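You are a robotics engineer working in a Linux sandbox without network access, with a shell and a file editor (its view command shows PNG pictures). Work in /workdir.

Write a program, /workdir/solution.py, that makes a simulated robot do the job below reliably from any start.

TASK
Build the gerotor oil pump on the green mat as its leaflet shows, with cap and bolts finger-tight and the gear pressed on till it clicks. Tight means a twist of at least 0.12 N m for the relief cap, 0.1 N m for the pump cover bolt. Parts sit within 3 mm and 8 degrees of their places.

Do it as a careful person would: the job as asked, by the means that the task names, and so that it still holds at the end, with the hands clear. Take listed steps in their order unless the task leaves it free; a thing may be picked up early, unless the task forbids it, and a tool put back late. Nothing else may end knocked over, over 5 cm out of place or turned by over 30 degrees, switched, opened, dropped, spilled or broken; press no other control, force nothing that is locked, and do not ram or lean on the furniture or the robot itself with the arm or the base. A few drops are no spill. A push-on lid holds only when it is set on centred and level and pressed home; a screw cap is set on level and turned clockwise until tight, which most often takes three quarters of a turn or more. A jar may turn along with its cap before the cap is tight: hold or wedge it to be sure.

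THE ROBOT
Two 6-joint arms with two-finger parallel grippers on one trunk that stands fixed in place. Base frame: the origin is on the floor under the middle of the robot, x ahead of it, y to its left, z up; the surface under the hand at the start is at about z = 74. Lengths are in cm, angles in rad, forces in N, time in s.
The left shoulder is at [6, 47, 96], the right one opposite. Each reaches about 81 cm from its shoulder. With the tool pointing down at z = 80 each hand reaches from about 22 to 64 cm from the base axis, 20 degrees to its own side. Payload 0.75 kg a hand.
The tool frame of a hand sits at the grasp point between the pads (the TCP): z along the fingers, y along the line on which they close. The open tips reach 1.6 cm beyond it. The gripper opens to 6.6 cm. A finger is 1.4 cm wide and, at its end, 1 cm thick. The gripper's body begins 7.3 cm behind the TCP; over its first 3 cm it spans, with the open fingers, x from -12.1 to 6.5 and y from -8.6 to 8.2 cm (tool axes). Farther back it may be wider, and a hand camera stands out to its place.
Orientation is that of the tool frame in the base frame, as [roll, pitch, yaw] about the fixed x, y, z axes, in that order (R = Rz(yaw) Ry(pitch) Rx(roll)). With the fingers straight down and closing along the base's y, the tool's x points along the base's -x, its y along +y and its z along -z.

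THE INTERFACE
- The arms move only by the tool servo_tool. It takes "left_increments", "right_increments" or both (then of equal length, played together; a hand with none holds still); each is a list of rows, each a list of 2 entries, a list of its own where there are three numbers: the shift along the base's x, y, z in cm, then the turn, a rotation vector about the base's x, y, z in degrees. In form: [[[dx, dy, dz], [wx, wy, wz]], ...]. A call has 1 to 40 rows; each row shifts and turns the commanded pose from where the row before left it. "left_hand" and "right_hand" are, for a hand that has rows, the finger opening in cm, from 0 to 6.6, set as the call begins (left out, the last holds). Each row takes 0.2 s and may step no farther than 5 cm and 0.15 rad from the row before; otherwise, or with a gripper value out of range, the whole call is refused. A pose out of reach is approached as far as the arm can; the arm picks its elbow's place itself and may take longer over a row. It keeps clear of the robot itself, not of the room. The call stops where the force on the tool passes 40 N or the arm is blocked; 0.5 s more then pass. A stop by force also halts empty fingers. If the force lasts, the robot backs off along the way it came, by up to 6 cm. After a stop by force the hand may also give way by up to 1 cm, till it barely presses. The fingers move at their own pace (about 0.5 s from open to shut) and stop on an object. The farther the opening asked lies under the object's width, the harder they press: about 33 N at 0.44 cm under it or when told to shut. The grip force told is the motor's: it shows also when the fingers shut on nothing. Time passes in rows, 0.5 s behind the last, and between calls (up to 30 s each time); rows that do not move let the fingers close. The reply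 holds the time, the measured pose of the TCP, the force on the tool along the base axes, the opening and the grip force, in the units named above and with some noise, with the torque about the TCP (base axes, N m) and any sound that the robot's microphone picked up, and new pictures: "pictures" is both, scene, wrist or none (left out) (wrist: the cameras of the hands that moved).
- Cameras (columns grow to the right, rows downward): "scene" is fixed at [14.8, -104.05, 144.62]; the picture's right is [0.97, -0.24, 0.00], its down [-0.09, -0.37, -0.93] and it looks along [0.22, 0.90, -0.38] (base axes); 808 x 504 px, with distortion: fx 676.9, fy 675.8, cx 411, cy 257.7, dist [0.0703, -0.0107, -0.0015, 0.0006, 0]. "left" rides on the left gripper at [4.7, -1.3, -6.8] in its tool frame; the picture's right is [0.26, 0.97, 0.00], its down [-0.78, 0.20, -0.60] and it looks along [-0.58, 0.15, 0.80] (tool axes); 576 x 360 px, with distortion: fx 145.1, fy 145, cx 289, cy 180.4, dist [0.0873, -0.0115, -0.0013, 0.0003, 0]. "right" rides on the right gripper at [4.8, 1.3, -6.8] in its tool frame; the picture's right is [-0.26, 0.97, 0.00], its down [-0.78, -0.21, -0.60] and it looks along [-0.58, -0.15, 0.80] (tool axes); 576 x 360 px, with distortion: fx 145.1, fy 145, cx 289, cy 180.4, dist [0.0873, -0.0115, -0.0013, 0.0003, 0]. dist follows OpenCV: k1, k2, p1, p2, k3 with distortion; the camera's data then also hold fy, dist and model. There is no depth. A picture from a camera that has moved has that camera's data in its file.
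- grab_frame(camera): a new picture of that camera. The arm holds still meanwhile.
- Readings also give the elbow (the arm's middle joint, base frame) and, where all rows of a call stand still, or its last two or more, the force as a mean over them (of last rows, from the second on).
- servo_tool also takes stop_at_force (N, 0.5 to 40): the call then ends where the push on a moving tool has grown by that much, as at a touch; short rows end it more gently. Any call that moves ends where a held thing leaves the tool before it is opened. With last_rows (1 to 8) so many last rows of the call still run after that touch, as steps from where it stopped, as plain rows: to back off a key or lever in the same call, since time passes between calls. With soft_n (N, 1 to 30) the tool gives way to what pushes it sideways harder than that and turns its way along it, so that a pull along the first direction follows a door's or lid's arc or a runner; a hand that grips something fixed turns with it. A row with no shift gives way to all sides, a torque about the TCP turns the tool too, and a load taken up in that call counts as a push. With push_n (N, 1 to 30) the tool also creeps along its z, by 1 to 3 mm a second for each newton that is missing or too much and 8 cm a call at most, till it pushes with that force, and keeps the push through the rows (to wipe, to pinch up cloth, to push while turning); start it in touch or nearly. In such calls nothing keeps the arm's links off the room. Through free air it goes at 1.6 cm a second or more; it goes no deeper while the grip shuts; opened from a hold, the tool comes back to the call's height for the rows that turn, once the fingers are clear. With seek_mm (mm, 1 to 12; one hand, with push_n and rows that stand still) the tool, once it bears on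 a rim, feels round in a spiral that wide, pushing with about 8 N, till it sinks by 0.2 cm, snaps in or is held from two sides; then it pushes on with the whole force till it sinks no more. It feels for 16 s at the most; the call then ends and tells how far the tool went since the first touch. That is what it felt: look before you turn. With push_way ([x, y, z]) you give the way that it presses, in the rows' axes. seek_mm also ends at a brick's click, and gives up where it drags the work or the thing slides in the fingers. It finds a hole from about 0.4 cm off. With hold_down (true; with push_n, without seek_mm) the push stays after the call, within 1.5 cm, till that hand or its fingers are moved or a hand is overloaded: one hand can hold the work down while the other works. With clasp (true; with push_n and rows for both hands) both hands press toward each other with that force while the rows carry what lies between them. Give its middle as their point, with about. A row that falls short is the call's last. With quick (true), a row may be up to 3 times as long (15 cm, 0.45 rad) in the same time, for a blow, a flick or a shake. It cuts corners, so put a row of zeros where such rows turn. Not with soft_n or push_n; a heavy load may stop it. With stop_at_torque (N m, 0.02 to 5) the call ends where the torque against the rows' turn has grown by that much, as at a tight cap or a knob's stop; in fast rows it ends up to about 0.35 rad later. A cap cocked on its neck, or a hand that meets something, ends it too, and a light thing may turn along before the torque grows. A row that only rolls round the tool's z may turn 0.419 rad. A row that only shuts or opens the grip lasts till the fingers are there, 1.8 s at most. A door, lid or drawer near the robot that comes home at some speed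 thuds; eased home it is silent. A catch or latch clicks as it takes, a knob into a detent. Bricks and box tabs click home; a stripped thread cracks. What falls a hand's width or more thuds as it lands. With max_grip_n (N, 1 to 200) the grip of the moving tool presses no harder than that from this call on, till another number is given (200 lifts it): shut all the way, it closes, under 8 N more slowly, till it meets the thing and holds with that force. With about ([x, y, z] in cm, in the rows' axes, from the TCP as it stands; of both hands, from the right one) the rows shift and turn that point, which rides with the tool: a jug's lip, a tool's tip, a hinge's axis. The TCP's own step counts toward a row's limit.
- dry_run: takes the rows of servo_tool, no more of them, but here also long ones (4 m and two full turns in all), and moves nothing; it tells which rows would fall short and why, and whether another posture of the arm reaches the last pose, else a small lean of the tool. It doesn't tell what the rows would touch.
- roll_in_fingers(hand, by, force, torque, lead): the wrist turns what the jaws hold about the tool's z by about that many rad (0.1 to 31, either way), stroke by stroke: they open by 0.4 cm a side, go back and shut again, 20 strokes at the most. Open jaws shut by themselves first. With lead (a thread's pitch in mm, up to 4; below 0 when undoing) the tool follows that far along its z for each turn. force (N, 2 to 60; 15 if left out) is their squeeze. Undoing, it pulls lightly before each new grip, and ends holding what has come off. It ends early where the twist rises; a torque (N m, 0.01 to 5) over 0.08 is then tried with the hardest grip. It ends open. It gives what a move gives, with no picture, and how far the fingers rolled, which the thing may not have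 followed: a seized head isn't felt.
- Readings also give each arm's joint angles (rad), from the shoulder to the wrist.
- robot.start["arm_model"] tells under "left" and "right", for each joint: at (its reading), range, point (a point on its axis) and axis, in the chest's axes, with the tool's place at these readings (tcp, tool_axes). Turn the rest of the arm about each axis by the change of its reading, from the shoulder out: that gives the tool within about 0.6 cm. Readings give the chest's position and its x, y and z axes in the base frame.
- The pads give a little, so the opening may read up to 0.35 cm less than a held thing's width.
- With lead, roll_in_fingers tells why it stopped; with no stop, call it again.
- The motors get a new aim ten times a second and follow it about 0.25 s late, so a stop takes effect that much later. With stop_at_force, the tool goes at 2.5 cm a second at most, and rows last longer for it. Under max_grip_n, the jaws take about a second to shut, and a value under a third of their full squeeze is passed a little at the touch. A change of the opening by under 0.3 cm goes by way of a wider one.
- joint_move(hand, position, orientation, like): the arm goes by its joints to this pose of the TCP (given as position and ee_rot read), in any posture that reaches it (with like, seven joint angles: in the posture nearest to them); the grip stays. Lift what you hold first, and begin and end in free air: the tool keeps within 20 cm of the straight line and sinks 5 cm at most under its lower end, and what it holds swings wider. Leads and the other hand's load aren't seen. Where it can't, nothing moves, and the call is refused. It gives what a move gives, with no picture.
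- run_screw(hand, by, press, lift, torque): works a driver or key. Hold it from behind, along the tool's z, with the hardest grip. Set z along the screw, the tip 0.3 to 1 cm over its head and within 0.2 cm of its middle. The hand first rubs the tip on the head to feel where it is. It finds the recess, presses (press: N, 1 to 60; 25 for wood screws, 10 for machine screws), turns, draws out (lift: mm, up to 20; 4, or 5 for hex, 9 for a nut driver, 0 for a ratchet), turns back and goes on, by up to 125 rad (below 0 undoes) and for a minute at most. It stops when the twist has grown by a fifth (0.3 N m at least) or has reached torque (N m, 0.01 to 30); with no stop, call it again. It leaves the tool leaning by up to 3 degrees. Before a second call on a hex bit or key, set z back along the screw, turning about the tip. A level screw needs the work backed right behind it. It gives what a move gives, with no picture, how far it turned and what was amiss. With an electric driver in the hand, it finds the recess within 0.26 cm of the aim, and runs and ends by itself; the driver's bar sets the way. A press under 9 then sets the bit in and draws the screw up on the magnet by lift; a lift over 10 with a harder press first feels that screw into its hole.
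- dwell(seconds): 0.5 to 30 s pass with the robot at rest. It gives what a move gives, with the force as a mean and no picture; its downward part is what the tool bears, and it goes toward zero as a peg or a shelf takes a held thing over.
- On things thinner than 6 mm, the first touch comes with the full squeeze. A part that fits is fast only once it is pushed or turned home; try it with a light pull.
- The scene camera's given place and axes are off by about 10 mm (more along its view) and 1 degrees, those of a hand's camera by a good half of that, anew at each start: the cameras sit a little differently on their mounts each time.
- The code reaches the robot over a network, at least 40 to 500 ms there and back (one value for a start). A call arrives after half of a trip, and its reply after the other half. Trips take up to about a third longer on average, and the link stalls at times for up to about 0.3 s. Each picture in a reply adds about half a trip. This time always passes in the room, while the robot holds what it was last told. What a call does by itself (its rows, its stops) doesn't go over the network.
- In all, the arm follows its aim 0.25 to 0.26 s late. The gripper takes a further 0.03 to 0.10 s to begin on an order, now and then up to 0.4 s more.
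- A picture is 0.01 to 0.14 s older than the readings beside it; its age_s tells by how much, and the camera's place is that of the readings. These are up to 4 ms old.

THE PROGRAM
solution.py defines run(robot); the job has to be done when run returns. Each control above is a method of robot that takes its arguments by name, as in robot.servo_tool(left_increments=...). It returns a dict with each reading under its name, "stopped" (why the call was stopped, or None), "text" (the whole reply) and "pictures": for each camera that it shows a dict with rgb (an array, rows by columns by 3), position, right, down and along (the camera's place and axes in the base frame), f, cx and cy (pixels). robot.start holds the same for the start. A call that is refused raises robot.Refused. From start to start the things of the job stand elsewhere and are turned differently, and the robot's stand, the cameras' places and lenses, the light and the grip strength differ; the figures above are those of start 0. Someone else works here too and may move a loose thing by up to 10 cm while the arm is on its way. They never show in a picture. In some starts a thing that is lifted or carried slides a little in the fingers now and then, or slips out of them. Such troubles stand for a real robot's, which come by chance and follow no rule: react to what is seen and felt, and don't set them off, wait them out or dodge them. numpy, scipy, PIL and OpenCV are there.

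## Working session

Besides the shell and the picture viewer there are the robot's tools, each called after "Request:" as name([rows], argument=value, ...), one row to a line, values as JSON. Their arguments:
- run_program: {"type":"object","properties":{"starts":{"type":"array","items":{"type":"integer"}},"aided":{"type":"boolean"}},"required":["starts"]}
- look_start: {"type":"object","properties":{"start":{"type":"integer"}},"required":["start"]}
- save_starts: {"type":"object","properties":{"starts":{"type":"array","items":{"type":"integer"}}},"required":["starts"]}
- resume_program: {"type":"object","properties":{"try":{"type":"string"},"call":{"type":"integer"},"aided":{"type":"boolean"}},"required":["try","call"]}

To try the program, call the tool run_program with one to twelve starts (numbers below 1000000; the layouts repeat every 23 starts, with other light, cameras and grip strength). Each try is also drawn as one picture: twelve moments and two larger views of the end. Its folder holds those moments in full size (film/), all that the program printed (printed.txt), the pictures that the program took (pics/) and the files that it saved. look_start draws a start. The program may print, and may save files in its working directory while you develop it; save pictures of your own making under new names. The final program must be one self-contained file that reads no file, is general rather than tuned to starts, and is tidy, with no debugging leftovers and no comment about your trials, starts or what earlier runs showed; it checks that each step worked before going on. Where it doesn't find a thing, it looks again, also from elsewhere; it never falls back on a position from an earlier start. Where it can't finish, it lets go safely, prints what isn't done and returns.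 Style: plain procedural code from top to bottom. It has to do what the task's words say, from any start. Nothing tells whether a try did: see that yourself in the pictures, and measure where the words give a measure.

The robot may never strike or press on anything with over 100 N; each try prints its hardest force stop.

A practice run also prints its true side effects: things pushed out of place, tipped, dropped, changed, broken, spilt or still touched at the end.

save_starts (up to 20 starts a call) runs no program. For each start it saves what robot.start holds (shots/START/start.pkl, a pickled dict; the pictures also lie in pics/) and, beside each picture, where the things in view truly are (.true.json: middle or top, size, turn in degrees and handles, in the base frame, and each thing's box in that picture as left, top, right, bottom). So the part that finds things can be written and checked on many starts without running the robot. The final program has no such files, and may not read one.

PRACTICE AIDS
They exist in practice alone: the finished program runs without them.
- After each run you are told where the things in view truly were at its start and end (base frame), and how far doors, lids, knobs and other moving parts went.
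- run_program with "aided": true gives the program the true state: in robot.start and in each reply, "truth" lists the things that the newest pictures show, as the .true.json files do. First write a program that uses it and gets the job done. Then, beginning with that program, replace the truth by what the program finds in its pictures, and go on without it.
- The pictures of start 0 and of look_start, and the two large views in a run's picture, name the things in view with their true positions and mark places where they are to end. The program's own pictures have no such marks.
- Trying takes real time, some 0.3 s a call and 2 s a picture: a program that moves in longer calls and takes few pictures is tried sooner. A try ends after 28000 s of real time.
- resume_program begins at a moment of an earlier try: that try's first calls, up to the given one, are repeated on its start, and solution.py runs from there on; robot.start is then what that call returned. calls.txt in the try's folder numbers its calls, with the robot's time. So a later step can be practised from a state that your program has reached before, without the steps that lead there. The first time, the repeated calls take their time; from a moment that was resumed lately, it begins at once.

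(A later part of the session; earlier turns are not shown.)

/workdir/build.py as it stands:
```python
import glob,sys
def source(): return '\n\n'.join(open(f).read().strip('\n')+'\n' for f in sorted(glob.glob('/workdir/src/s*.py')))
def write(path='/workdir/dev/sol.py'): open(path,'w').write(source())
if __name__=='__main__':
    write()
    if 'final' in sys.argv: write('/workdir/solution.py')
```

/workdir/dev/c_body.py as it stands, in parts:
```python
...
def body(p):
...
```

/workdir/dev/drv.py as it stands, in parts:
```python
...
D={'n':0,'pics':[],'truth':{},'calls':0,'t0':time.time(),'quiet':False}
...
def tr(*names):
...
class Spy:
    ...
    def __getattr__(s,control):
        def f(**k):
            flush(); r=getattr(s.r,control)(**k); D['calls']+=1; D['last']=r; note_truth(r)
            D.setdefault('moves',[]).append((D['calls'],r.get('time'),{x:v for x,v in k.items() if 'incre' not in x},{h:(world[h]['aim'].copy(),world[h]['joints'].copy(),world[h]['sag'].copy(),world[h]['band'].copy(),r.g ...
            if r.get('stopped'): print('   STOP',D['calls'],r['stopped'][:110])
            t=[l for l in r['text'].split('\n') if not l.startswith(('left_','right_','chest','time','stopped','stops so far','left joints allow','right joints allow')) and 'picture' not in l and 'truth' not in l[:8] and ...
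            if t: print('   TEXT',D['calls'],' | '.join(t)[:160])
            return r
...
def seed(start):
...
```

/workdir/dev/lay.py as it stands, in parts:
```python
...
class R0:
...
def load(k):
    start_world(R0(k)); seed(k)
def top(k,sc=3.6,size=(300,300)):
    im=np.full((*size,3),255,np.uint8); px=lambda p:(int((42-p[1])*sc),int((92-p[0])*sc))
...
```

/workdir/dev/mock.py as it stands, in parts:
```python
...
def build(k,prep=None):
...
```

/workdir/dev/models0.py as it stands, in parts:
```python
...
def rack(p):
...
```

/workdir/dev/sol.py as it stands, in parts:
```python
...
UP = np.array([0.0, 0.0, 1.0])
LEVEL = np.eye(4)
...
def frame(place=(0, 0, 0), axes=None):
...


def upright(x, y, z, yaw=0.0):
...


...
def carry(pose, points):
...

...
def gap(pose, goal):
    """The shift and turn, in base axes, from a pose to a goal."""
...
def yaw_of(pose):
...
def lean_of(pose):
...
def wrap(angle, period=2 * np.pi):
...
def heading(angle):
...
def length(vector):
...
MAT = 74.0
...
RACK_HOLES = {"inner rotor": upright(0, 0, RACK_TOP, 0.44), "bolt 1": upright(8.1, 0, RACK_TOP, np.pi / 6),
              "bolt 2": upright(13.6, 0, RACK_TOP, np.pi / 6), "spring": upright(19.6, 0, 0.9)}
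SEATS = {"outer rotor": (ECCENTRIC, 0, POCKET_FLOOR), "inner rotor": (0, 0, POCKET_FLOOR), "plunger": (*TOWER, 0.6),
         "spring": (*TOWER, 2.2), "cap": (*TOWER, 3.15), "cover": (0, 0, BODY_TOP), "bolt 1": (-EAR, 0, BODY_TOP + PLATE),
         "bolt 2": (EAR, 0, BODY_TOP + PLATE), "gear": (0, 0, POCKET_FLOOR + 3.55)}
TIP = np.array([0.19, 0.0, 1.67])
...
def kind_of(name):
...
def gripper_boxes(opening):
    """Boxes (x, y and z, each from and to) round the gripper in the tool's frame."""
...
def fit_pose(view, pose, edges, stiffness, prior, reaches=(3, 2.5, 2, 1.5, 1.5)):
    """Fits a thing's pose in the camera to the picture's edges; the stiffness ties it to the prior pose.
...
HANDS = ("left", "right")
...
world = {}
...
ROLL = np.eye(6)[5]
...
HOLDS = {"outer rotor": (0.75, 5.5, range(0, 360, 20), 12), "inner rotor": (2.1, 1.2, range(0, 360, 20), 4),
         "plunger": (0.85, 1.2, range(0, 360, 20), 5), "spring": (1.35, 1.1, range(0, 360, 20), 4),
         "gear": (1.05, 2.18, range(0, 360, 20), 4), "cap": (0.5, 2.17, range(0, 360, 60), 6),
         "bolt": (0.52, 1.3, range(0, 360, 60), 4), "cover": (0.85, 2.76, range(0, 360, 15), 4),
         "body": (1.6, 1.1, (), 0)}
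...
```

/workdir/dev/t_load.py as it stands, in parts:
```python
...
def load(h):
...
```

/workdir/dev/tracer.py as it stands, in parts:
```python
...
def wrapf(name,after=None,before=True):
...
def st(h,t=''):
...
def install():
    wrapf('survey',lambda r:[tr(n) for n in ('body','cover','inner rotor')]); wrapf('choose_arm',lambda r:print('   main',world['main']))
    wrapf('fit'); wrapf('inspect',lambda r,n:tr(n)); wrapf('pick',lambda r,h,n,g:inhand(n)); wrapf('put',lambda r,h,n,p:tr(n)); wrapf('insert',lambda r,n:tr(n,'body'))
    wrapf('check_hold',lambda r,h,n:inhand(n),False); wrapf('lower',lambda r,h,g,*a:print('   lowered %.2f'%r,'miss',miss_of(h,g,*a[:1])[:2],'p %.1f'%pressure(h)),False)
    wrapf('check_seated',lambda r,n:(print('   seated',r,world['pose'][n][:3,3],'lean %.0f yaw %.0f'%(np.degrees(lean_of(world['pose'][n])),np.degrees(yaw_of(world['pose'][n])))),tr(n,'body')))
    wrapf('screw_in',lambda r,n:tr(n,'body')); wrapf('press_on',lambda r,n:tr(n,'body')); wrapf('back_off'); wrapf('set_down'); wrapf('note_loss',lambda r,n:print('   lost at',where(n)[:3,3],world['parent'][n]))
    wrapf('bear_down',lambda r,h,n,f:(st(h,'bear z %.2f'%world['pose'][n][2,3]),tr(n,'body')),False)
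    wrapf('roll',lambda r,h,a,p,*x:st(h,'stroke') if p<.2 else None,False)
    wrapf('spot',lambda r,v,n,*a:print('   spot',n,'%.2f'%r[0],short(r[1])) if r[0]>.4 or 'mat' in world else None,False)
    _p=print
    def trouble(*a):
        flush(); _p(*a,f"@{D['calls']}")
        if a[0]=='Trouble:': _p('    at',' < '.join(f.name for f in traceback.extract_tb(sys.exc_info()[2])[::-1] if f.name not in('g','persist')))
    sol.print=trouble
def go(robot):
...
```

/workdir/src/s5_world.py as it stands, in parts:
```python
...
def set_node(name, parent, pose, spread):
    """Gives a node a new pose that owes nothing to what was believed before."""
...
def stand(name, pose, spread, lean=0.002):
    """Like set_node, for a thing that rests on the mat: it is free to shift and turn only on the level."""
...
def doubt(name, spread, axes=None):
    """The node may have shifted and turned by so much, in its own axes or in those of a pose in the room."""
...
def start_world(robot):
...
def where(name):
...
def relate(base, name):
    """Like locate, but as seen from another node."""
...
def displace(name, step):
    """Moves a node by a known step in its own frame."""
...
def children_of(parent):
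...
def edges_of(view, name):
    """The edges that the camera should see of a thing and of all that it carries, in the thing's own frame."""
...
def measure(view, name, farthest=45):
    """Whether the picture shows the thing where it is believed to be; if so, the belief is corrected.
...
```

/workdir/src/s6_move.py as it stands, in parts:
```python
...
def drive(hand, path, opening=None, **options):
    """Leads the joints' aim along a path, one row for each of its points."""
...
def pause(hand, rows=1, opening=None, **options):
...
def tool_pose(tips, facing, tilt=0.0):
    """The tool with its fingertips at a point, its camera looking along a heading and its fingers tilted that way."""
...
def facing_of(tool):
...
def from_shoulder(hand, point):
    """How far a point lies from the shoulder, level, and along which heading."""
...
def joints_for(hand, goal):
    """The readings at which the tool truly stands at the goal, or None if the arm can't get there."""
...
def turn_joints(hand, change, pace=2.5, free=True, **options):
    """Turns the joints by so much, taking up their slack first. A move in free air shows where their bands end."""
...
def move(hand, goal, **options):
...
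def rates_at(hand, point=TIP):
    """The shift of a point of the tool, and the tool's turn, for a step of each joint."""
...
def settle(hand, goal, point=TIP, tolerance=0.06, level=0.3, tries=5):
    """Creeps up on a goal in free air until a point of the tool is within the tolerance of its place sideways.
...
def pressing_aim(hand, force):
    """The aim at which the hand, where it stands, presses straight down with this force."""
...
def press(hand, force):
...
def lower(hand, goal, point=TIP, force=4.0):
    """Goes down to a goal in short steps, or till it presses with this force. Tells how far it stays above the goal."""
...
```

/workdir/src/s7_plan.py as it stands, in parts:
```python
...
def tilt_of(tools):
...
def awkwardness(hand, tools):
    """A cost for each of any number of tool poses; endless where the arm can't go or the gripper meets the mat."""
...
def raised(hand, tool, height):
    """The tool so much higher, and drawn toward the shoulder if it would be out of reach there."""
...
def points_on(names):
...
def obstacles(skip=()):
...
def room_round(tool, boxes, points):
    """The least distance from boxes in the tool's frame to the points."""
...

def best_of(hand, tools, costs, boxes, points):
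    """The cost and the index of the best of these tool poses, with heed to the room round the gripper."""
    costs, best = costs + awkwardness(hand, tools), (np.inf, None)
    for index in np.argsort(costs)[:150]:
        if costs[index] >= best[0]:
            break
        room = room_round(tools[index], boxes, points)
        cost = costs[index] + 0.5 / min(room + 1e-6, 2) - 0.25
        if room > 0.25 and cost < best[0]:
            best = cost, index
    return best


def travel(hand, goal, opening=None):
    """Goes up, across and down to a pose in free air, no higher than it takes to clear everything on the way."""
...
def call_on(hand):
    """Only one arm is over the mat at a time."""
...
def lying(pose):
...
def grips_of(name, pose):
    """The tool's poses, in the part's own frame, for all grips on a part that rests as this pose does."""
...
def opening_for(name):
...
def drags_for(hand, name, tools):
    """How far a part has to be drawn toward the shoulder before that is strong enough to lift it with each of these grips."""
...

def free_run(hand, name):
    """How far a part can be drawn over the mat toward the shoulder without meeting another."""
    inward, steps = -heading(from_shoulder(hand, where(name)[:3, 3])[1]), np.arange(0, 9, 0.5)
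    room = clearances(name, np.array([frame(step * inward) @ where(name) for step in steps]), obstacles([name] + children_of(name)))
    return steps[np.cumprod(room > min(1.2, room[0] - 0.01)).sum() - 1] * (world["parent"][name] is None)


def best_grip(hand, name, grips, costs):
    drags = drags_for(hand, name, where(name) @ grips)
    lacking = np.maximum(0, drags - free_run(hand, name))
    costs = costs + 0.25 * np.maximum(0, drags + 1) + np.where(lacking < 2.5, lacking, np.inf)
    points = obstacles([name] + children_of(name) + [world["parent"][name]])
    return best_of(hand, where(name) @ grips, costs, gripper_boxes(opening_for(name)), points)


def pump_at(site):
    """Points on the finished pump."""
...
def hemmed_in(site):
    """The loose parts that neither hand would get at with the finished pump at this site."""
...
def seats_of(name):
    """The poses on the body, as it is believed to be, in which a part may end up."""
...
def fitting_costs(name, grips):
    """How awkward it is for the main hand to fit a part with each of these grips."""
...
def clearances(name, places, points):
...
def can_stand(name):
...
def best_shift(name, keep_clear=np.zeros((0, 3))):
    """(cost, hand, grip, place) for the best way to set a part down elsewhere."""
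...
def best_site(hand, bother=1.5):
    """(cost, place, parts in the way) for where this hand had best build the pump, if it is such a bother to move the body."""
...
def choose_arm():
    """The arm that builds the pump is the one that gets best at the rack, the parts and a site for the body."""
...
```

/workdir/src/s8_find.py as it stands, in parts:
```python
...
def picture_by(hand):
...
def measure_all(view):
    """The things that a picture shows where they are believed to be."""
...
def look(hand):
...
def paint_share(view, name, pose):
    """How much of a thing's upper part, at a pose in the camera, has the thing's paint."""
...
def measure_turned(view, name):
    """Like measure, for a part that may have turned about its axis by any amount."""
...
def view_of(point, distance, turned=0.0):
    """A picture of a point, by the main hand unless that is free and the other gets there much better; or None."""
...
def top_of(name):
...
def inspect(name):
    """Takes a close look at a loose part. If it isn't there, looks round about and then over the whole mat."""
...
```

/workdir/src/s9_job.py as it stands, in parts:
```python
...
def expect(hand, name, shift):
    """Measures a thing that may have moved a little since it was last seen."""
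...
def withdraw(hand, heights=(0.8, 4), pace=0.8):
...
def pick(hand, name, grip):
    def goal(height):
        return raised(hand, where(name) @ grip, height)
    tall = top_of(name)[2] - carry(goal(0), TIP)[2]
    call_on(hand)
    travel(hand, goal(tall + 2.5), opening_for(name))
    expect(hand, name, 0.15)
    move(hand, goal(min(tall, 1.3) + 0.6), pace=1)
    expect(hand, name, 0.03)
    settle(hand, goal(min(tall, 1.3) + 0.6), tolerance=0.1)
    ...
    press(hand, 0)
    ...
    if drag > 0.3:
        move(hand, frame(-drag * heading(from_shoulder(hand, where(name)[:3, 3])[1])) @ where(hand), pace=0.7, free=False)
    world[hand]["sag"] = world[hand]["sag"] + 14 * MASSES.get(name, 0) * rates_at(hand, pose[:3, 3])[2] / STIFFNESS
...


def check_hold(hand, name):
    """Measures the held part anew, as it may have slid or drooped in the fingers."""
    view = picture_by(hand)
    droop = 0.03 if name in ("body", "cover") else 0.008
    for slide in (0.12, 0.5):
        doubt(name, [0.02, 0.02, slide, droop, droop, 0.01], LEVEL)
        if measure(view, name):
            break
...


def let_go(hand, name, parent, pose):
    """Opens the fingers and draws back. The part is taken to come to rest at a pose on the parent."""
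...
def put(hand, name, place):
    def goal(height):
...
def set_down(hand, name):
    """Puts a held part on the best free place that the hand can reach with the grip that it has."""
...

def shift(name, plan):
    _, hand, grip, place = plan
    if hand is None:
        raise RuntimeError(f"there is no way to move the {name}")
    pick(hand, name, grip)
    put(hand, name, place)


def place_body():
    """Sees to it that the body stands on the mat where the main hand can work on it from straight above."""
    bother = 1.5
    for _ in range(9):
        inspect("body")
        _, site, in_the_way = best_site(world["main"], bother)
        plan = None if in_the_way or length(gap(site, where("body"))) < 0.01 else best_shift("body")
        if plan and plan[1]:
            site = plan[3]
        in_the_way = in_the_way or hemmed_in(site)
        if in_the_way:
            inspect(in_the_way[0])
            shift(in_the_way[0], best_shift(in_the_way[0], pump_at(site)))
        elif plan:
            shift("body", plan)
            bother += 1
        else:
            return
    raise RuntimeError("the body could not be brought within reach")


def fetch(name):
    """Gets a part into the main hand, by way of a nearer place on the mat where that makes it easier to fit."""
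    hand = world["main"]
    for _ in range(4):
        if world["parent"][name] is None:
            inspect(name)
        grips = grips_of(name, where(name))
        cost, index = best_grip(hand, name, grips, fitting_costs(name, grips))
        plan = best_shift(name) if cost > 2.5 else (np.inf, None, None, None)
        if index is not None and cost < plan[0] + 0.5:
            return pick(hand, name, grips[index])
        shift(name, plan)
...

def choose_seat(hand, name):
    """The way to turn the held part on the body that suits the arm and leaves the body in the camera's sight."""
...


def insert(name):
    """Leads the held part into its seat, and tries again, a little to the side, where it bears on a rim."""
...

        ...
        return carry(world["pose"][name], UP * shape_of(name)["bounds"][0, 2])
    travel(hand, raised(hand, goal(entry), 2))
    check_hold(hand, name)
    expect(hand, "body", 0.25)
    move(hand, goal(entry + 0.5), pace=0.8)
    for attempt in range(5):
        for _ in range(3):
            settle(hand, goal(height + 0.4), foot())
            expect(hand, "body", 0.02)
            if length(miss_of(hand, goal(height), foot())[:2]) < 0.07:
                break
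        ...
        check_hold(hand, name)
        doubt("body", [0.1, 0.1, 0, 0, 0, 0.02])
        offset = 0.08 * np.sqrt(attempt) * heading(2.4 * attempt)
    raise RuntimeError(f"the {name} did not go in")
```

```bash
cd /workdir; cat > src/s9z_run.py <<'EOF'
# ---------------------------------------------------------------- the steps of the leaflet

PITCH, FLAT = 0.14, np.pi / 3
# How far above its seat a part stands before it is screwed or pressed home.
PROUD = {"cap": 0.7, "bolt": 0.8, "gear": 0.3}


def height_of(name):
    """How far a part stands above its seat or its hole in the rack."""
    return world["pose"][name][2, 3] - (SEATS[name][2] if world["parent"][name] == "body" else RACK_HOLES[name][2, 3])


def shows_home(view, name):
    """Whether a picture shows a part where it is believed to stand on the body or in the rack.
    Only its inner edges count, as the body's own outline looks like that of the cover or a rotor."""
    if not measure(view, world["parent"][name]):
        return False
    share = paint_share(view, name, view["back"] @ relate(view["hand"], name)[0])
    if name == "plunger":
        return share > 0.06
    if not measure_turned(view, name) or share < 0.3 or lean_of(world["pose"][name]) > 0.15:
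        return False
    pose, edges = view["back"] @ relate(view["hand"], name)[0], edges_of(view, name)
    score = fit_pose(view, pose, edges[np.hypot(edges[:, 0], edges[:, 1]) < 2.4], 1e4 * np.eye(6), pose, (1.5,))["score"]
    return score > 0.42 and -0.3 < height_of(name) < 0.3 + 1.5 * PROUD.get(kind_of(name), 0)


def check_home(name, slack=0.05):
    """Looks for a part in its seat or hole, give or take some slack, from where the hand is and then from elsewhere."""
    parent, pose = world["parent"][name], world["pose"][name]
    for turned in (None, 0.0, 1.2, -1.2):
        set_node(name, parent, pose, [slack, slack, 0.15 + slack, slack / 4, slack / 4, 0.06])
        if parent == "body":
            doubt("body", [0.15, 0.15, 0, 0, 0, 0.03])
        view = picture_by(world["working"]) if turned is None else view_of(top_of(name), 11, turned)
        if view is not None and shows_home(view, name):
            return True
    return False


def regain(name):
    """After a mishap, finds the body again, and then the part: in its seat, in the rack or somewhere on the mat."""
    doubt("body", [0.3, 0.3, 0, 0, 0, 0.06])
    view = view_of(top_of("body"), 15)
    if view is None or "body" not in measure_all(view):
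        inspect("body") if children_of("body") else place_body()
    if world["parent"][name] in HANDS:
        return
    last, proud = where(name), frame(UP * PROUD.get(kind_of(name), 0))
    homes = {"body": proud @ seats_of(name)[0], "rack": RACK_HOLES.get(name), world["parent"][name]: world["pose"][name]}
    for parent in ("body", "rack"):
        if homes.get(parent) is not None and length(gap(where(parent) @ homes[parent], last)[:2]) < 6:
            set_node(name, parent, homes[parent], np.zeros(6))
            if check_home(name, 0.2):
                return
    stand(name, upright(*last[:2, 3], MAT, yaw_of(last)), (1.0, 0.2))


def over_head(hand, name):
    """The tool straight over a part on the body, with the wrist's axis on the seat's, the fingers on two flats,
    and the camera above the body as far as the wrist allows."""
    outward = where("body")[:3, :3] @ (*SEATS[name][:2], 0)
    tips = carry(where("body"), SEATS[name] + UP * (height_of(name) + HOLDS[kind_of(name)][0]))
    bearing = from_shoulder(hand, tips)[1]
    facing = bearing + np.clip(wrap(np.arctan2(outward[1], outward[0]) - bearing), -1.8, 1.8) * outward.any()
    return tool_pose(tips, facing + wrap(yaw_of(where(name)) - facing, FLAT)) @ frame((0.25, 0, 0))


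def reach_down(hand, name):
    call_on(hand)
    travel(hand, raised(hand, over_head(hand, name), 3.5), opening_for(name))
    expect(hand, "body", 0.15)
    move(hand, raised(hand, over_head(hand, name), 1.8), pace=1)
    expect(hand, "body", 0.03)
    settle(hand, raised(hand, over_head(hand, name), 1.8), tolerance=0.1)
    if lower(hand, over_head(hand, name)) > 0.3:
        raise RuntimeError(f"the fingers met something on their way to the {name}")


def take_hold(hand, name):
    """Shuts the fingers on a part that stands on the body. Tells whether they have it where they should."""
    width = HOLDS[kind_of(name)][1]
    drive(hand, [pressing_aim(hand, 0)] * 3, 0)
    return width - 0.35 < world[hand]["opening"] < 1.12 * width


def release(hand, name):
    press(hand, 0)
    pause(hand, 3, opening_for(name))


def roll(hand, angle, pace=0.35, sink=0.0, **options):
    """Turns the wrist, counterclockwise from above, while the hand sinks by so much."""
    aim = world[hand]["aim"]
    change = ROLL * angle + np.linalg.solve(rates_at(hand), np.r_[-sink * UP, 0, 0, 0])
    return drive(hand, np.linspace(aim, aim + change, 2 + int(abs(angle) / pace))[1:], **options)


def twist_of(hand, reply):
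    """The torque with which the hand turns clockwise."""
    return -float(np.dot(reply[hand + "_ft_torque"], world[hand]["read"][:3, 2]))


def tighten(hand):
    """Turns on in small steps. Tells whether the twist that the screw takes has come to well over finger-tight."""
    press(hand, 19)
    twists = []
    for _ in range(12):
        twists.append(twist_of(hand, roll(hand, -0.02, 0.015)))
        if len(twists) > 2 and np.mean(twists[-3:]) > 0.21:
            return True
    return np.mean(twists[-5:]) > 0.17


def stroke(hand, name):
    """Turns a cap or bolt that is in the fingers by two thirds of a turn, or till it is tight, and tells if it is.
    The hand presses down on it so that the body doesn't turn along."""
    press(hand, 17)
    start = world[hand]["joints"][5]
    reply = roll(hand, -4 * FLAT, 0.105, 2 / 3 * PITCH, stop_at_torque=0.08)
    tight = (reply["stopped"] or twist_of(hand, reply) > 0.12) and tighten(hand)
    height = height_of(name) + (world[hand]["joints"][5] - start) * PITCH / (2 * np.pi)
    pose = frame(SEATS[name] + UP * max(height, 0)) @ upright(0, 0, 0, facing_of(where(hand)) - yaw_of(where("body")))
    set_node(name, "body", pose, [0.03, 0.03, 0.08, 0.003, 0.003, 0.1])
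    return tight


def screw_in(name):
    hand, arm = world["main"], world[world["main"]]
    reach_down(hand, name)
    for _ in range(18):
        roll(hand, FLAT * np.floor((2.8 - arm["aim"][5]) / FLAT))
        gripped = take_hold(hand, name)
        tight = gripped and stroke(hand, name)
        release(hand, name)
        if tight:
            withdraw(hand)
            if check_home(name) and height_of(name) < 0.35:
                return
            raise RuntimeError(f"the {name} is stuck above its seat")
        roll(hand, joints_for(hand, over_head(hand, name))[5] - arm["aim"][5])
        doubt("body", [0.15, 0.15, 0, 0, 0, 0.05])
        if not gripped:
            displace(name, upright(0, 0, 0.15, FLAT / 3))
        if gripped and "body" in look(hand):
            settle(hand, over_head(hand, name), tolerance=0.12, level=0.12, tries=3)
        else:
            reach_down(hand, name)
    raise RuntimeError(f"the {name} did not come tight")


def true_up(name):
    """Turns the cover on the shaft till its holes stand over those of the body."""
    hand = world["main"]
    for _ in range(4):
        if abs(wrap(yaw_of(world["pose"][name]), np.pi)) < 0.035:
            return
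        reach_down(hand, name)
        miss = wrap(yaw_of(world["pose"][name]), np.pi)
        if take_hold(hand, name):
            turn_joints(hand, -miss * ROLL, free=False)
            displace(name, upright(0, 0, 0, -miss))
        release(hand, name)
        withdraw(hand)
        if not check_home(name):
            break
    raise RuntimeError(f"the {name} is not in line with the body")


def press_on(name):
    """Presses the gear down its shaft till it clicks."""
    hand = world["main"]
    reach_down(hand, name)
    if take_hold(hand, name):
        for force in (8, 13, 18, 18):
            press(hand, force)
    release(hand, name)
    withdraw(hand)
    if "snap" not in world["heard"] or not check_home(name):
        raise RuntimeError(f"the {name} did not click")


def fit(name):
    """Does one step of the leaflet, from whatever state an earlier attempt at it has left."""
    if world["parent"][name] != "body":
        if world["parent"][name] != world["main"]:
            fetch(name)
        world["heard"] = ""
        seat = insert(name)
        let_go(world["main"], name, "body", frame(UP * PROUD.get(kind_of(name), 0)) @ seat)
        if not check_home(name):
            raise RuntimeError(f"the {name} is not seen in its seat")
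    finish = {"cap": screw_in, "cover": true_up, "bolt": screw_in, "gear": press_on}.get(kind_of(name))
    if finish:
        finish(name)


def back_off(for_good=False):
    """After a mishap the hand lets go of anything that it isn't carrying and rises.
    It sets down what it carries, unless that is a part which can't stand and will be tried again."""
    hand = world["working"]
    if hand is None:
        return
    press(hand, 0)
    pause(hand, 3, None if children_of(hand) else max(2.5, world[hand]["opening"] + 0.8))
    withdraw(hand, (2, 7), 1.5)
    for name in children_of(hand):
        if for_good or can_stand(name) or hand != world["main"] or lying(where(name)):
            set_down(hand, name)


def persist(step, *arguments):
    """Tries a step till it works, a few times at most."""
    for attempt in range(9):
        try:
            if attempt:
                back_off()
                if step is fit:
                    regain(*arguments)
            step(*arguments)
            return True
        except (RuntimeError, world["robot"].Refused) as trouble:
            print("Trouble:", trouble)
    return False


def run(robot):
    start_world(robot)
    steps = [("finding the kit", survey), ("choosing an arm", choose_arm), ("placing the body", place_body)]
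    steps += [(f"fitting the {name}", fit, name) for name in SEATS]
    while steps and persist(*steps[0][1:]):
        steps.pop(0)
    if steps:
        persist(back_off, True)
    if world["working"] is not None:
        persist(park, world["working"])
    print("Not done: " + ", ".join(step[0] for step in steps) + "." if steps else "The pump is built.")
EOF
python3 - <<'EOF'
def sub(f,a,b):
    s=open(f).read(); assert s.count(a)==1,(f,a,s.count(a)); open(f,'w').write(s.replace(a,b))
sub('src/s9_job.py','''    droop = 0.03 if name in ("body", "cover") else 0.008
    for slide in (0.12, 0.5):
        doubt(name, [0.02, 0.02, slide, droop, droop, 0.01], LEVEL)
''','''    droop, spin = 0.03 if name in ("body", "cover") else 0.008, 0.04 if name in ("inner rotor", "cover") else 0.01
    for slide in (0.12, 0.5):
        doubt(name, [0.02, 0.02, slide, droop, droop, spin], LEVEL)
''')
sub('src/s9_job.py','''    travel(hand, raised(hand, goal(entry), 2))
    check_hold(hand, name)
    expect(hand, "body", 0.25)
    move(hand, goal(entry + 0.5), pace=0.8)
''','''    travel(hand, raised(hand, goal(entry), 2))
    view = check_hold(hand, name)
    doubt("body", [0.25, 0.25, 0, 0, 0, 0.04])
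    if "body" not in measure_all(view):
        travel(hand, raised(hand, goal(entry) @ frame((-4, 0, 0)), 2))
        expect(hand, "body", 0.05)
        travel(hand, raised(hand, goal(entry), 2))
    move(hand, goal(entry + 0.5), pace=0.8)
''')
sub('src/s9_job.py','''        doubt("body", [0.1, 0.1, 0, 0, 0, 0.02])
''','''        doubt("body", [0.1, 0.1, 0, 0, 0, 0.02])
        if name == "inner rotor":
            doubt("outer rotor", [0, 0, 0, 0, 0, 0.05])
''')
sub('dev/tracer.py',"wrapf('check_seated',lambda r,n:","wrapf('check_home',lambda r,n,*a:")
sub('dev/tracer.py',"wrapf('note_loss',lambda r,n:print('   lost at',where(n)[:3,3],world['parent'][n]))","wrapf('regain',lambda r,n:(print('   regained',n,world['parent'][n],where(n)[:3,3]),tr(n,'body'))); wrapf('true_up',lambda r,n:tr(n,'body'))")
sub('dev/tracer.py',"wrapf('bear_down',lambda r,h,n,f:(st(h,'bear z %.2f'%world['pose'][n][2,3]),tr(n,'body')),False)","wrapf('take_hold',lambda r,h,n:(st(h,'hold %s z %.2f'%(r,world['pose'][n][2,3])),tr(n,'body')),False); wrapf('tighten',lambda r,h:print('   tight',r))")
sub('dev/tracer.py',"wrapf('roll',lambda r,h,a,p,*x:st(h,'stroke') if p<.2 else None,False)","wrapf('roll',lambda r,h,a,p=1,*x:st(h,'stroke' if p>.05 else 'creep %.0f'%(1000*world[h]['joints'][5])) if p<.2 else None,False)")
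sub('dev/tracer.py',"        if a[0]=='Trouble:': _p(","        if 'slipped' in str(a[-1]): _p('    lost at',carry(where(world['working']),TIP),'body',where('body')[:2,3],'t',D['last']['time'])\n        if a[0]=='Trouble:': _p(")
sub('dev/lay.py',"start_world(R0(k)); seed(k)","start_world(R0(k)); seed(k)\n    for h in HANDS: world[h]['aim']=world[h]['joints']")
sub('dev/drv.py',"{h:(world[h]['aim'].copy(),","{h:(np.copy(world[h]['aim']),")
EOF
python3 build.py; cd dev; export OMP_NUM_THREADS=1 OPENBLAS_NUM_THREADS=1; python3 mock.py 10 9 17; cat mock.sh
```

```text
10 right gea:r0> cap:r7> cap:r7> cap:r7> cap:r7> cap:r7> cap:r7> cap:r7> cap:r7> !! the body could not be brought within reach 12s
9 right bod:r0[1.6/8.5]> out:r46[1.6/4.5] !room 0.01 outer rotor at [61. -4. 76.] !room 0.02 outer rotor at [61. -4. 78.]> out:r0/-0.0 inn:r0/-0.0 plu:r0/-0.0 spr:r0/-0.0 cap:r27> cap:r0/-0.0 cov:r0/-0.0 bol1:r0/0.0 bol2:r0/-0.0 gea:r0/0.0 7s
17 right bod:r27[7.2/8.5]> out:r27[0.9/4.0] !room 0.00 outer rotor at [45.  7. 76.] !room 0.00 outer rotor at [45.  7. 78.]> out:r0/0.0 inn:r7/-0.1 plu:r7/0.0 spr:r0/0.0 cap:r0/0.0 cov:r33[0.9/2.0]/0.8 bol1:r0/0.0 bol2:r0/-0.0 gea:r7/0.0 7s
#!/bin/bash
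cd /workdir/dev; export OMP_NUM_THREADS=1 OPENBLAS_NUM_THREADS=1
(python3 mock.py 0 1 2 3 4 5 6 7 8 9 10 11 > /tmp/m1.txt 2>&1 &  python3 mock.py 12 13 14 15 16 17 18 19 20 21 22 > /tmp/m2.txt 2>&1; wait); cat /tmp/m1.txt /tmp/m2.txt | sed 's#/-\?0\.[01]##g'
python3 -c "
import cv2,numpy as np
cv2.imwrite('../v/a.png',np.vstack([cv2.imread('../v/m0.png'),cv2.imread('../v/m12.png')]))"
```

View /workdir/v/m10.png

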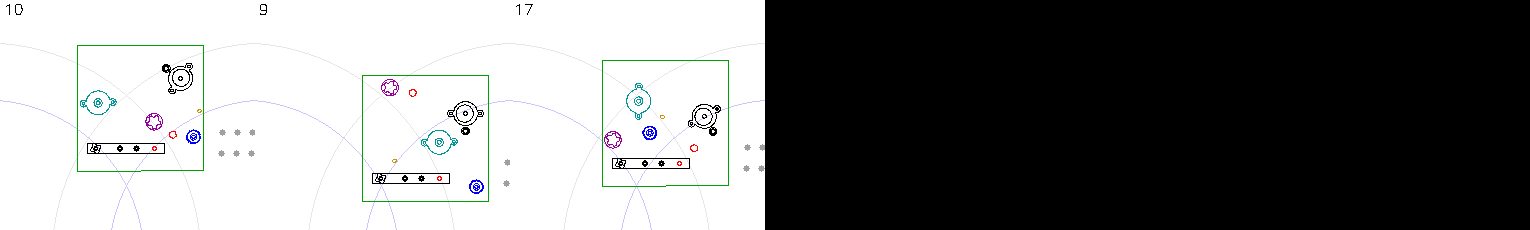

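```bash
cd /workdir/dev; export OMP_NUM_THREADS=1 OPENBLAS_NUM_THREADS=1; cat > t_10.py <<'EOF'
from mock import *
load(10); choose_arm(); call_on(world['main'])
for n in THINGS: print(n,where(n)[:2,3],end='; ')
print()
_bs=sol.best_site
def bs(h,b=1.5):
    r=_bs(h,b); print('site',round(r[0],2),r[1][:2,3],round(np.degrees(yaw_of(r[1]))),r[2]); return r
sol.best_site=bs
_sh=sol.best_shift
def sh(n,*a):
    r=_sh(n,*a); print('  shift',n,round(r[0],2),r[1],r[3] is not None and r[3][:2,3],'run',free_run('right',n)); return r
sol.best_shift=sh
_h=sol.hemmed_in
def he(s): r=_h(s); print('  hemmed',r); return r
sol.hemmed_in=he
try: sol.place_body()
except RuntimeError as e: print(e)
g=grips_of('body',where('body')); t=where('body')@g; a=awkwardness('right',t); d=drags_for('right','body',t)
print([(round(x,1),round(y,1)) for x,y in zip(a,d) if x<9])
EOF
python3 t_10.py | head -24 | cut -c1-400
```

```text
body [ 65.84 -18.19]; cover [57.7  9.3]; outer rotor [51.4 -9.4]; gear [ 46.4 -22.5]; rack [42.5 10.1]; cap [ 47.1 -15.6]; inner rotor [42.5 10.1]; bolt 1 [42.5  2. ]; bolt 2 [42.5 -3.5]; plunger [ 55.  -24.5]; spring [42.5 -9.5]; 
site 4.5 [ 44.4 -20.1] -30 ['gear', 'cap']
  shift gear 1.02 right [ 54.28 -18.17] run 8.5
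site 3.0 [ 44.4 -20.1] -30 ['cap']
  shift cap 3.41 right [ 60.2  -23.97] run 8.5
site 1.5 [ 44.4 -20.1] -30 []
  shift body 39.17 right [ 64.15 -16.24] run 1.5
  hemmed ['cap']
  shift cap 1.74 right [ 44.4 -20.1] run 2.0
site 3.0 [ 44.4 -20.1] -30 ['cap']
  shift cap 3.06 right [ 60.2  -23.97] run 8.5
site 1.5 [ 44.4 -20.1] -30 []
  shift body 39.17 right [ 64.15 -16.24] run 1.5
  hemmed ['cap']
  shift cap 1.74 right [ 44.4 -20.1] run 2.0
site 3.0 [ 44.4 -20.1] -30 ['cap']
  shift cap 3.06 right [ 60.2  -23.97] run 8.5
site 1.5 [ 44.4 -20.1] -30 []
  shift body 39.17 right [ 64.15 -16.24] run 1.5
  hemmed ['cap']
  shift cap 1.74 right [ 44.4 -20.1] run 2.0
site 3.0 [ 44.4 -20.1] -30 ['cap']
  shift cap 3.06 right [ 60.2  -23.97] run 8.5
site 1.5 [ 44.4 -20.1] -30 []
```

```bash
cd /workdir; python3 - <<'EOF'
def sub(f,a,b):
    s=open(f).read(); assert s.count(a)==1,(f,a,s.count(a)); open(f,'w').write(s.replace(a,b))
P='src/s7_plan.py'
sub(P,'''def best_of(hand, tools, costs, boxes, points):
    """The cost and the index of the best of these tool poses, with heed to the room round the gripper."""
''','''def best_of(hand, tools, costs, boxes, points, onward=None):
    """The cost and the index of the best of these tool poses, with heed to the room round the gripper,
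    also on its way through any onward shifts."""
''')
sub(P,'''        room = room_round(tools[index], boxes, points)
''','''        shifts = np.zeros((1, 3)) if onward is None else np.linspace(0, onward[index], 1 + int(np.ceil(length(onward[index]))))
        room = min(room_round(frame(shift) @ tools[index], boxes, points) for shift in shifts)
''')
sub(P,'''def free_run(hand, name):
    """How far a part can be drawn over the mat toward the shoulder without meeting another."""
    inward, steps = -heading(from_shoulder(hand, where(name)[:3, 3])[1]), np.arange(0, 9, 0.5)
    room = clearances(name, np.array([frame(step * inward) @ where(name) for step in steps]), obstacles([name] + children_of(name)))
    return steps[np.cumprod(room > min(1.2, room[0] - 0.01)).sum() - 1] * (world["parent"][name] is None)


def best_grip(hand, name, grips, costs):
    drags = drags_for(hand, name, where(name) @ grips)
    lacking = np.maximum(0, drags - free_run(hand, name))
    costs = costs + 0.25 * np.maximum(0, drags + 1) + np.where(lacking < 2.5, lacking, np.inf)
    points = obstacles([name] + children_of(name) + [world["parent"][name]])
    return best_of(hand, where(name) @ grips, costs, gripper_boxes(opening_for(name)), points)
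''','''def inward(hand, name):
    return -heading(from_shoulder(hand, where(name)[:3, 3])[1])


def free_run(hand, name):
    """How far a part can be drawn over the mat toward the shoulder without meeting another."""
    steps = np.arange(0, 13, 0.5)
    places = np.array([frame(step * inward(hand, name)) @ where(name) for step in steps])
    room = clearances(name, places, obstacles([name] + children_of(name)))
    return steps[np.cumprod(room > min(1.2, room[0] - 0.01)).sum() - 1] * (world["parent"][name] is None)


def lane_of(hand, name):
    """Points on a part all along the way that it has to be drawn before it can be lifted."""
    tools = where(name) @ grips_of(name, where(name))
    drag = drags_for(hand, name, tools)[np.isfinite(awkwardness(hand, tools))].min(initial=12)
    return np.vstack([points_on([name]) + step * inward(hand, name) for step in np.arange(0, max(drag + 1, 1))])


def loose_near(points, distance, skip):
    """The loose parts within a level distance of any of the points, the nearest first."""
    gaps = {name: clearances(name, where(name)[None], points)[0] for name in children_of(None) if name in SEATS and name != skip}
    return [name for name in sorted(gaps, key=gaps.get) if gaps[name] < distance]


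def best_grip(hand, name, grips, costs):
    drags, run = drags_for(hand, name, where(name) @ grips), free_run(hand, name)
    costs = costs + 0.25 * np.maximum(0, drags + 1) + np.where(drags < run + 2.5, np.maximum(0, drags - run), np.inf)
    points = obstacles([name] + children_of(name) + [world["parent"][name]])
    onward = np.clip(drags, 0, run)[:, None] * inward(hand, name)
    return best_of(hand, where(name) @ grips, costs, gripper_boxes(opening_for(name)), points, onward)
''')
J='src/s9_job.py'
sub(J,'''        move(hand, frame(-drag * heading(from_shoulder(hand, where(name)[:3, 3])[1])) @ where(hand), pace=0.7, free=False)''','''        move(hand, frame(drag * inward(hand, name)) @ where(hand), pace=0.7, free=False)''')
s=open(J).read(); i=s.index('def shift('); j=s.index('def choose_seat(')
s=s[:i]+'''def shift(name, plan):
    _, hand, grip, place = plan
    pick(hand, name, grip)
    put(hand, name, place)


def clear_away(names, keep_clear):
    """Moves the first of these parts that can be moved, to a place clear of the given points."""
    for name in names:
        inspect(name)
        plan = best_shift(name, keep_clear)
        if plan[1]:
            return shift(name, plan)
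    raise RuntimeError("there is no way to make room")


def make_room(name):
    """Moves a neighbour away from a part that no hand can get at."""
    lane = lane_of(world["main"], name)
    clear_away(loose_near(lane, 8, name), np.vstack([lane[::4] + 3 * heading(angle) for angle in range(6)]))


def place_body():
    """Sees to it that the body stands on the mat where the main hand can work on it from straight above."""
    bother = 1.5
    for _ in range(10):
        inspect("body")
        _, site, in_the_way = best_site(world["main"], bother)
        stays = length(gap(site, where("body"))) < 0.01
        lane = points_on(["body"]) if stays else lane_of(world["main"], "body")
        in_the_way += loose_near(lane, 1.3, "body")
        plan = None if in_the_way or stays else best_shift("body")
        if plan and plan[1]:
            site = plan[3]
        in_the_way = in_the_way or hemmed_in(site)
        if in_the_way:
            clear_away(in_the_way, np.vstack([pump_at(site), lane]))
        elif stays:
            return
        elif plan[1]:
            shift("body", plan)
            bother += 1
        else:
            make_room("body")
    raise RuntimeError("the body could not be brought within reach")


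def fetch(name):
    """Gets a part into the main hand, by way of a nearer place on the mat where that makes it easier to fit."""
    hand = world["main"]
    for _ in range(5):
        if world["parent"][name] is None:
            inspect(name)
        grips = grips_of(name, where(name))
        cost, index = best_grip(hand, name, grips, fitting_costs(name, grips))
        plan = best_shift(name) if cost > 2.5 else (np.inf, None, None, None)
        if index is not None and cost < plan[0] + 0.5:
            return pick(hand, name, grips[index])
        shift(name, plan) if plan[1] else make_room(name)
    raise RuntimeError(f"the {name} could not be brought within reach")


'''+s[j:]
open(J,'w').write(s)
EOF
python3 build.py; dev/mock.sh | cut -c1-230
```

```text
0 left gea:l14> bod:l40[6.5/6.5]> out:r46[2.2/12.5]> out:l7 inn:l0 plu:r14> plu:l0 spr:l7 cap:r14> cap:l0 cov:l21 bol1:l0 bol2:l0 gea:l21 16s
1 right bod:r0[2.2/8.5]> out:r21[0.1/9.5]> out:r0 inn:r7 plu:r0 spr:r0 cap:r0 cov:l46[1.3/12.5]> cov:r0 bol1:r0 bol2:r0 gea:r0 9s
2 left bod:l14[1.5/1.5]> out:l0 inn:l0 plu:l21> plu:l0 spr:l0 cap:l7 cov:l21/0.4 bol1:l0 bol2:l0 gea:r7> gea:l0 12s
3 right bod:r0[4.4/12.5]> out:l7> out:r0 inn:r14 plu:l7> plu:r0 spr:r0 cap:r0 cov:l27> cov:r7 bol1:r0 bol2:r0 gea:r0 12s
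4 right bod:r0> out:r14[0.3/2.5]> out:r0 inn:r7 plu:r0 spr:r0 cap:r21> cap:r0 cov:l27> cov:r0 bol1:r0 bol2:r0 gea:r0 13s
5 left out:l7> gea:l33> bod:r0> cap:l21> bod:r40> out:l7 inn:l0 plu:r14> plu:l7 spr:l7 cap:l0 cov:l33/0.8 bol1:l0 bol2:l0 gea:l33[0.2/12.5]> gea:l0 19s
6 left bod:l0> out:l0 inn:l0 plu:l0 spr:l0 cap:r0> cap:l0 cov:l0 bol1:l0 bol2:l0 gea:r0> gea:l0 11s
7 left out:l0> cap:l21> bod:l27[3.8/4.5]> out:l0 inn:l0 plu:l0 spr:l0 cap:l0 cov:l0 bol1:l0 bol2:l0 gea:l14 12s
8 left cov:l14> bod:l33[4.2/4.5]> out:l0 inn:l0 plu:r0> plu:l0 spr:l0 cap:l0 cov:l14/0.3 bol1:l0 bol2:l0 gea:l0 11s
9 right bod:r0[1.6/10.5]> cap:r27> out:r46[1.6/12.5]> out:r0 inn:r0 plu:r0 spr:r0 cap:r0 cov:r0 bol1:r0 bol2:r0 gea:r0 8s
10 right gea:r14> cap:r0> bod:r27[6.5/6.5]> out:r0 inn:r33/0.5 plu:r0 spr:r0 cap:r0 cov:l21> cov:l7> cov:l7> cov:l7> cov:l7> !! the cover could not be brought within reach 14s
11 right gea:r0> cap:r0> bod:r27[5.1/6.5]> out:r7 inn:r7 plu:r0 spr:r0 cap:r0 cov:l40[0.2/12.5]> cov:r0 bol1:r0 bol2:r0 gea:r0 8s
12 right out:r0 inn:r0 plu:r27> plu:r0 spr:r0 cap:r0 cov:r33> cov:r0 bol1:r0 bol2:r0 gea:r14 11s
13 right bod:r0> out:r21> out:r0 inn:r0 plu:r0 spr:r0 cap:r0 cov:l21> cov:r0 bol1:r0 bol2:r0 gea:r0 11s
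14 left bod:l7[1.7/8.5]> out:l0 inn:l0 plu:l14 spr:l21/-0.4 cap:r27> cap:l0 cov:l0 bol1:l0 bol2:l0 gea:l21 12s
15 left out:l0> bod:l14[5.5/6.0]> out:l0 inn:l0 plu:r27> plu:l0 spr:l21> spr:l0 cap:l21> cap:l0 cov:l0 bol1:l0 bol2:l0 gea:l14 12s
16 right cap:r0> bod:r0[0.4/12.5]> out:l0> out:r0 inn:r27[0.3]/0.6 plu:r0 spr:r0 cap:r0 cov:l40[0.9/12.5]> cov:r7 bol1:r7 bol2:r0 gea:r0 13s
17 right bod:r27[7.2/12.5]> out:l0> out:r21[0.0/3.5]> out:r0 inn:r7 plu:r7 spr:r0 cap:r0 cov:r33[0.9/2.0]/0.8 bol1:r0 bol2:r0 gea:r7 11s
18 left bod:l0[4.0/4.0]> out:l0 inn:l0 plu:l0 spr:l0 cap:r0> cap:l0 cov:l27/-0.6 bol1:l0 bol2:l0 gea:l0 11s
19 left out:l0> bod:r33> out:l0 inn:l0 plu:r0> plu:l0 spr:l0 cap:l0 cov:l27 bol1:l0 bol2:l0 gea:r40[0.4/12.5]> gea:l0 14s
20 left out:l0> bod:r33[1.1/9.0]> out:l0 inn:l0 plu:l14 spr:l0 cap:l0 cov:l27/0.6 bol1:l0 bol2:l0 gea:l0 10s
21 left out:l21> plu:l0> gea:r21> bod:l33[6.2/6.0]> out:l21 inn:l0 plu:l0 spr:l7 cap:r14> cap:l0 cov:l21/0.4 bol1:l0 bol2:l0 gea:l21[0.0/4.5] 16s
22 right gea:r7> plu:r0> bod:r21[6.4/8.0]> out:l14> out:r0 inn:r40/0.9 plu:r0 spr:r0 cap:r0 cov:l46> cov:r7 bol1:r14 bol2:r0 gea:r7 12s
```

```bash
cd /workdir/dev; export OMP_NUM_THREADS=1 OPENBLAS_NUM_THREADS=1; cat > t_10.py <<'EOF'
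from mock import *
import mock
ims=[]
_sh=sol.best_shift
def sh(n,*a):
    r=_sh(n,*a)
    if n=='cover':
        g=grips_of(n,where(n)); t=where(n)@g; fc=fitting_costs(n,g); a=awkwardness('right',t); d=drags_for('right',n,t); i=np.argmin(a+fc)
        print('  shift',n,where(n)[:2,3],round(r[0],2),r[1],r[3] is not None and r[3][:2,3],'run',free_run('right',n),'direct',best_grip('right',n,g,fc)[0],'best',a[i].round(1),fc[i].round(1),d[i].round(1),np.degrees(tilt_of(t[i])).round()); ims.append(top(10,5,(380,400)))
    return r
sol.best_shift=sh
build(10); cv2.imwrite('../v/a.png',np.hstack(ims[:3])[...,::-1])
EOF
python3 t_10.py | cut -c1-200
```

```text
  shift cover [57.7  9.3] 11.86 left [52.3   8.87] run 5.0 direct inf best inf 0.2 12.0 0.0
  shift cover [52.3   8.87] 10.86 left [52.3   8.87] run 2.5 direct inf best 3.0 5.9 1.3 46.0
  shift cover [52.3   8.87] 10.86 left [52.3   8.87] run 2.5 direct inf best 3.0 5.9 1.3 46.0
  shift cover [52.3   8.87] 10.86 left [52.3   8.87] run 2.5 direct inf best 3.0 5.9 1.3 46.0
  shift cover [52.3   8.87] 10.86 left [52.3   8.87] run 2.5 direct inf best 3.0 5.9 1.3 46.0
10 right gea:r14> cap:r0> bod:r27[6.5/6.5]> out:r0/-0.0 inn:r33/0.5 plu:r0/-0.0 spr:r0/-0.0 cap:r0/-0.0 cov:l21> cov:l7> cov:l7> cov:l7> cov:l7> !! the cover could not be brought within reach 13s
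```

View /workdir/v/a.png

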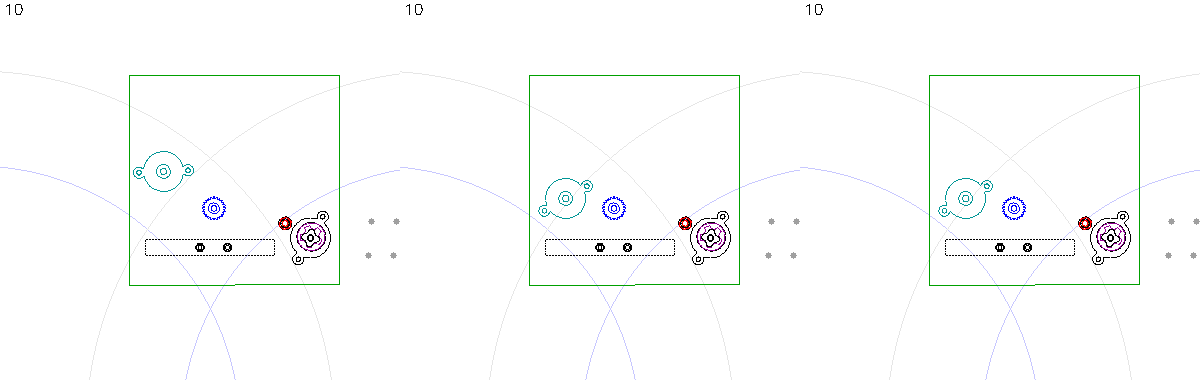

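```bash
cd /workdir; python3 - <<'EOF'
def sub(f,a,b):
    s=open(f).read(); assert s.count(a)==1,(f,a,s.count(a)); open(f,'w').write(s.replace(a,b))
J='src/s9_job.py'
sub(J,'''        shift(name, plan) if plan[1] else make_room(name)
''','''        if plan[1] and (length(gap(plan[3], where(name))) > 1.5 or lying(where(name))):
            shift(name, plan)
        else:
            make_room(name)
''')
sub(J,'''    """Moves a neighbour away from a part that no hand can get at."""
    lane = lane_of(world["main"], name)
    clear_away(loose_near(lane, 8, name), np.vstack([lane[::4] + 3 * heading(angle) for angle in range(6)]))
''','''    """Moves a neighbour away from a part that can't be brought any nearer."""
    lane = lane_of(world["main"], name, 10)
    clear_away(loose_near(lane, 8, name), np.vstack([lane[::4] + 2 * heading(angle) for angle in range(6)]))
''')
sub(J,'''    for _ in range(5):
        if world["parent"][name] is None:''','''    for _ in range(6):
        if world["parent"][name] is None:''')
P='src/s7_plan.py'
sub(P,'def lane_of(hand, name):','def lane_of(hand, name, least=1):')
sub(P,'np.arange(0, max(drag + 1, 1))','np.arange(0, max(drag + 1, least))')
EOF
python3 build.py; cd dev; export OMP_NUM_THREADS=1 OPENBLAS_NUM_THREADS=1; python3 mock.py 10; cd ..; cat > solution.py <<'EOF'
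import sys; sys.path.insert(0,'/workdir/dev')
import tracer as T
def run(robot): T.go(robot)
EOF
```

```text
10 right gea:r14> cap:r0> bod:r27[6.5/6.5]> out:r0/-0.0 inn:r33/0.5 plu:r0/-0.0 spr:r0/-0.0 cap:r0/-0.0 cov:l21> gea:r21> cov:l27> cov:r14/-0.3 bol1:r7/-0.2 bol2:r0/0.0 gea:r0/-0.0 21s
```

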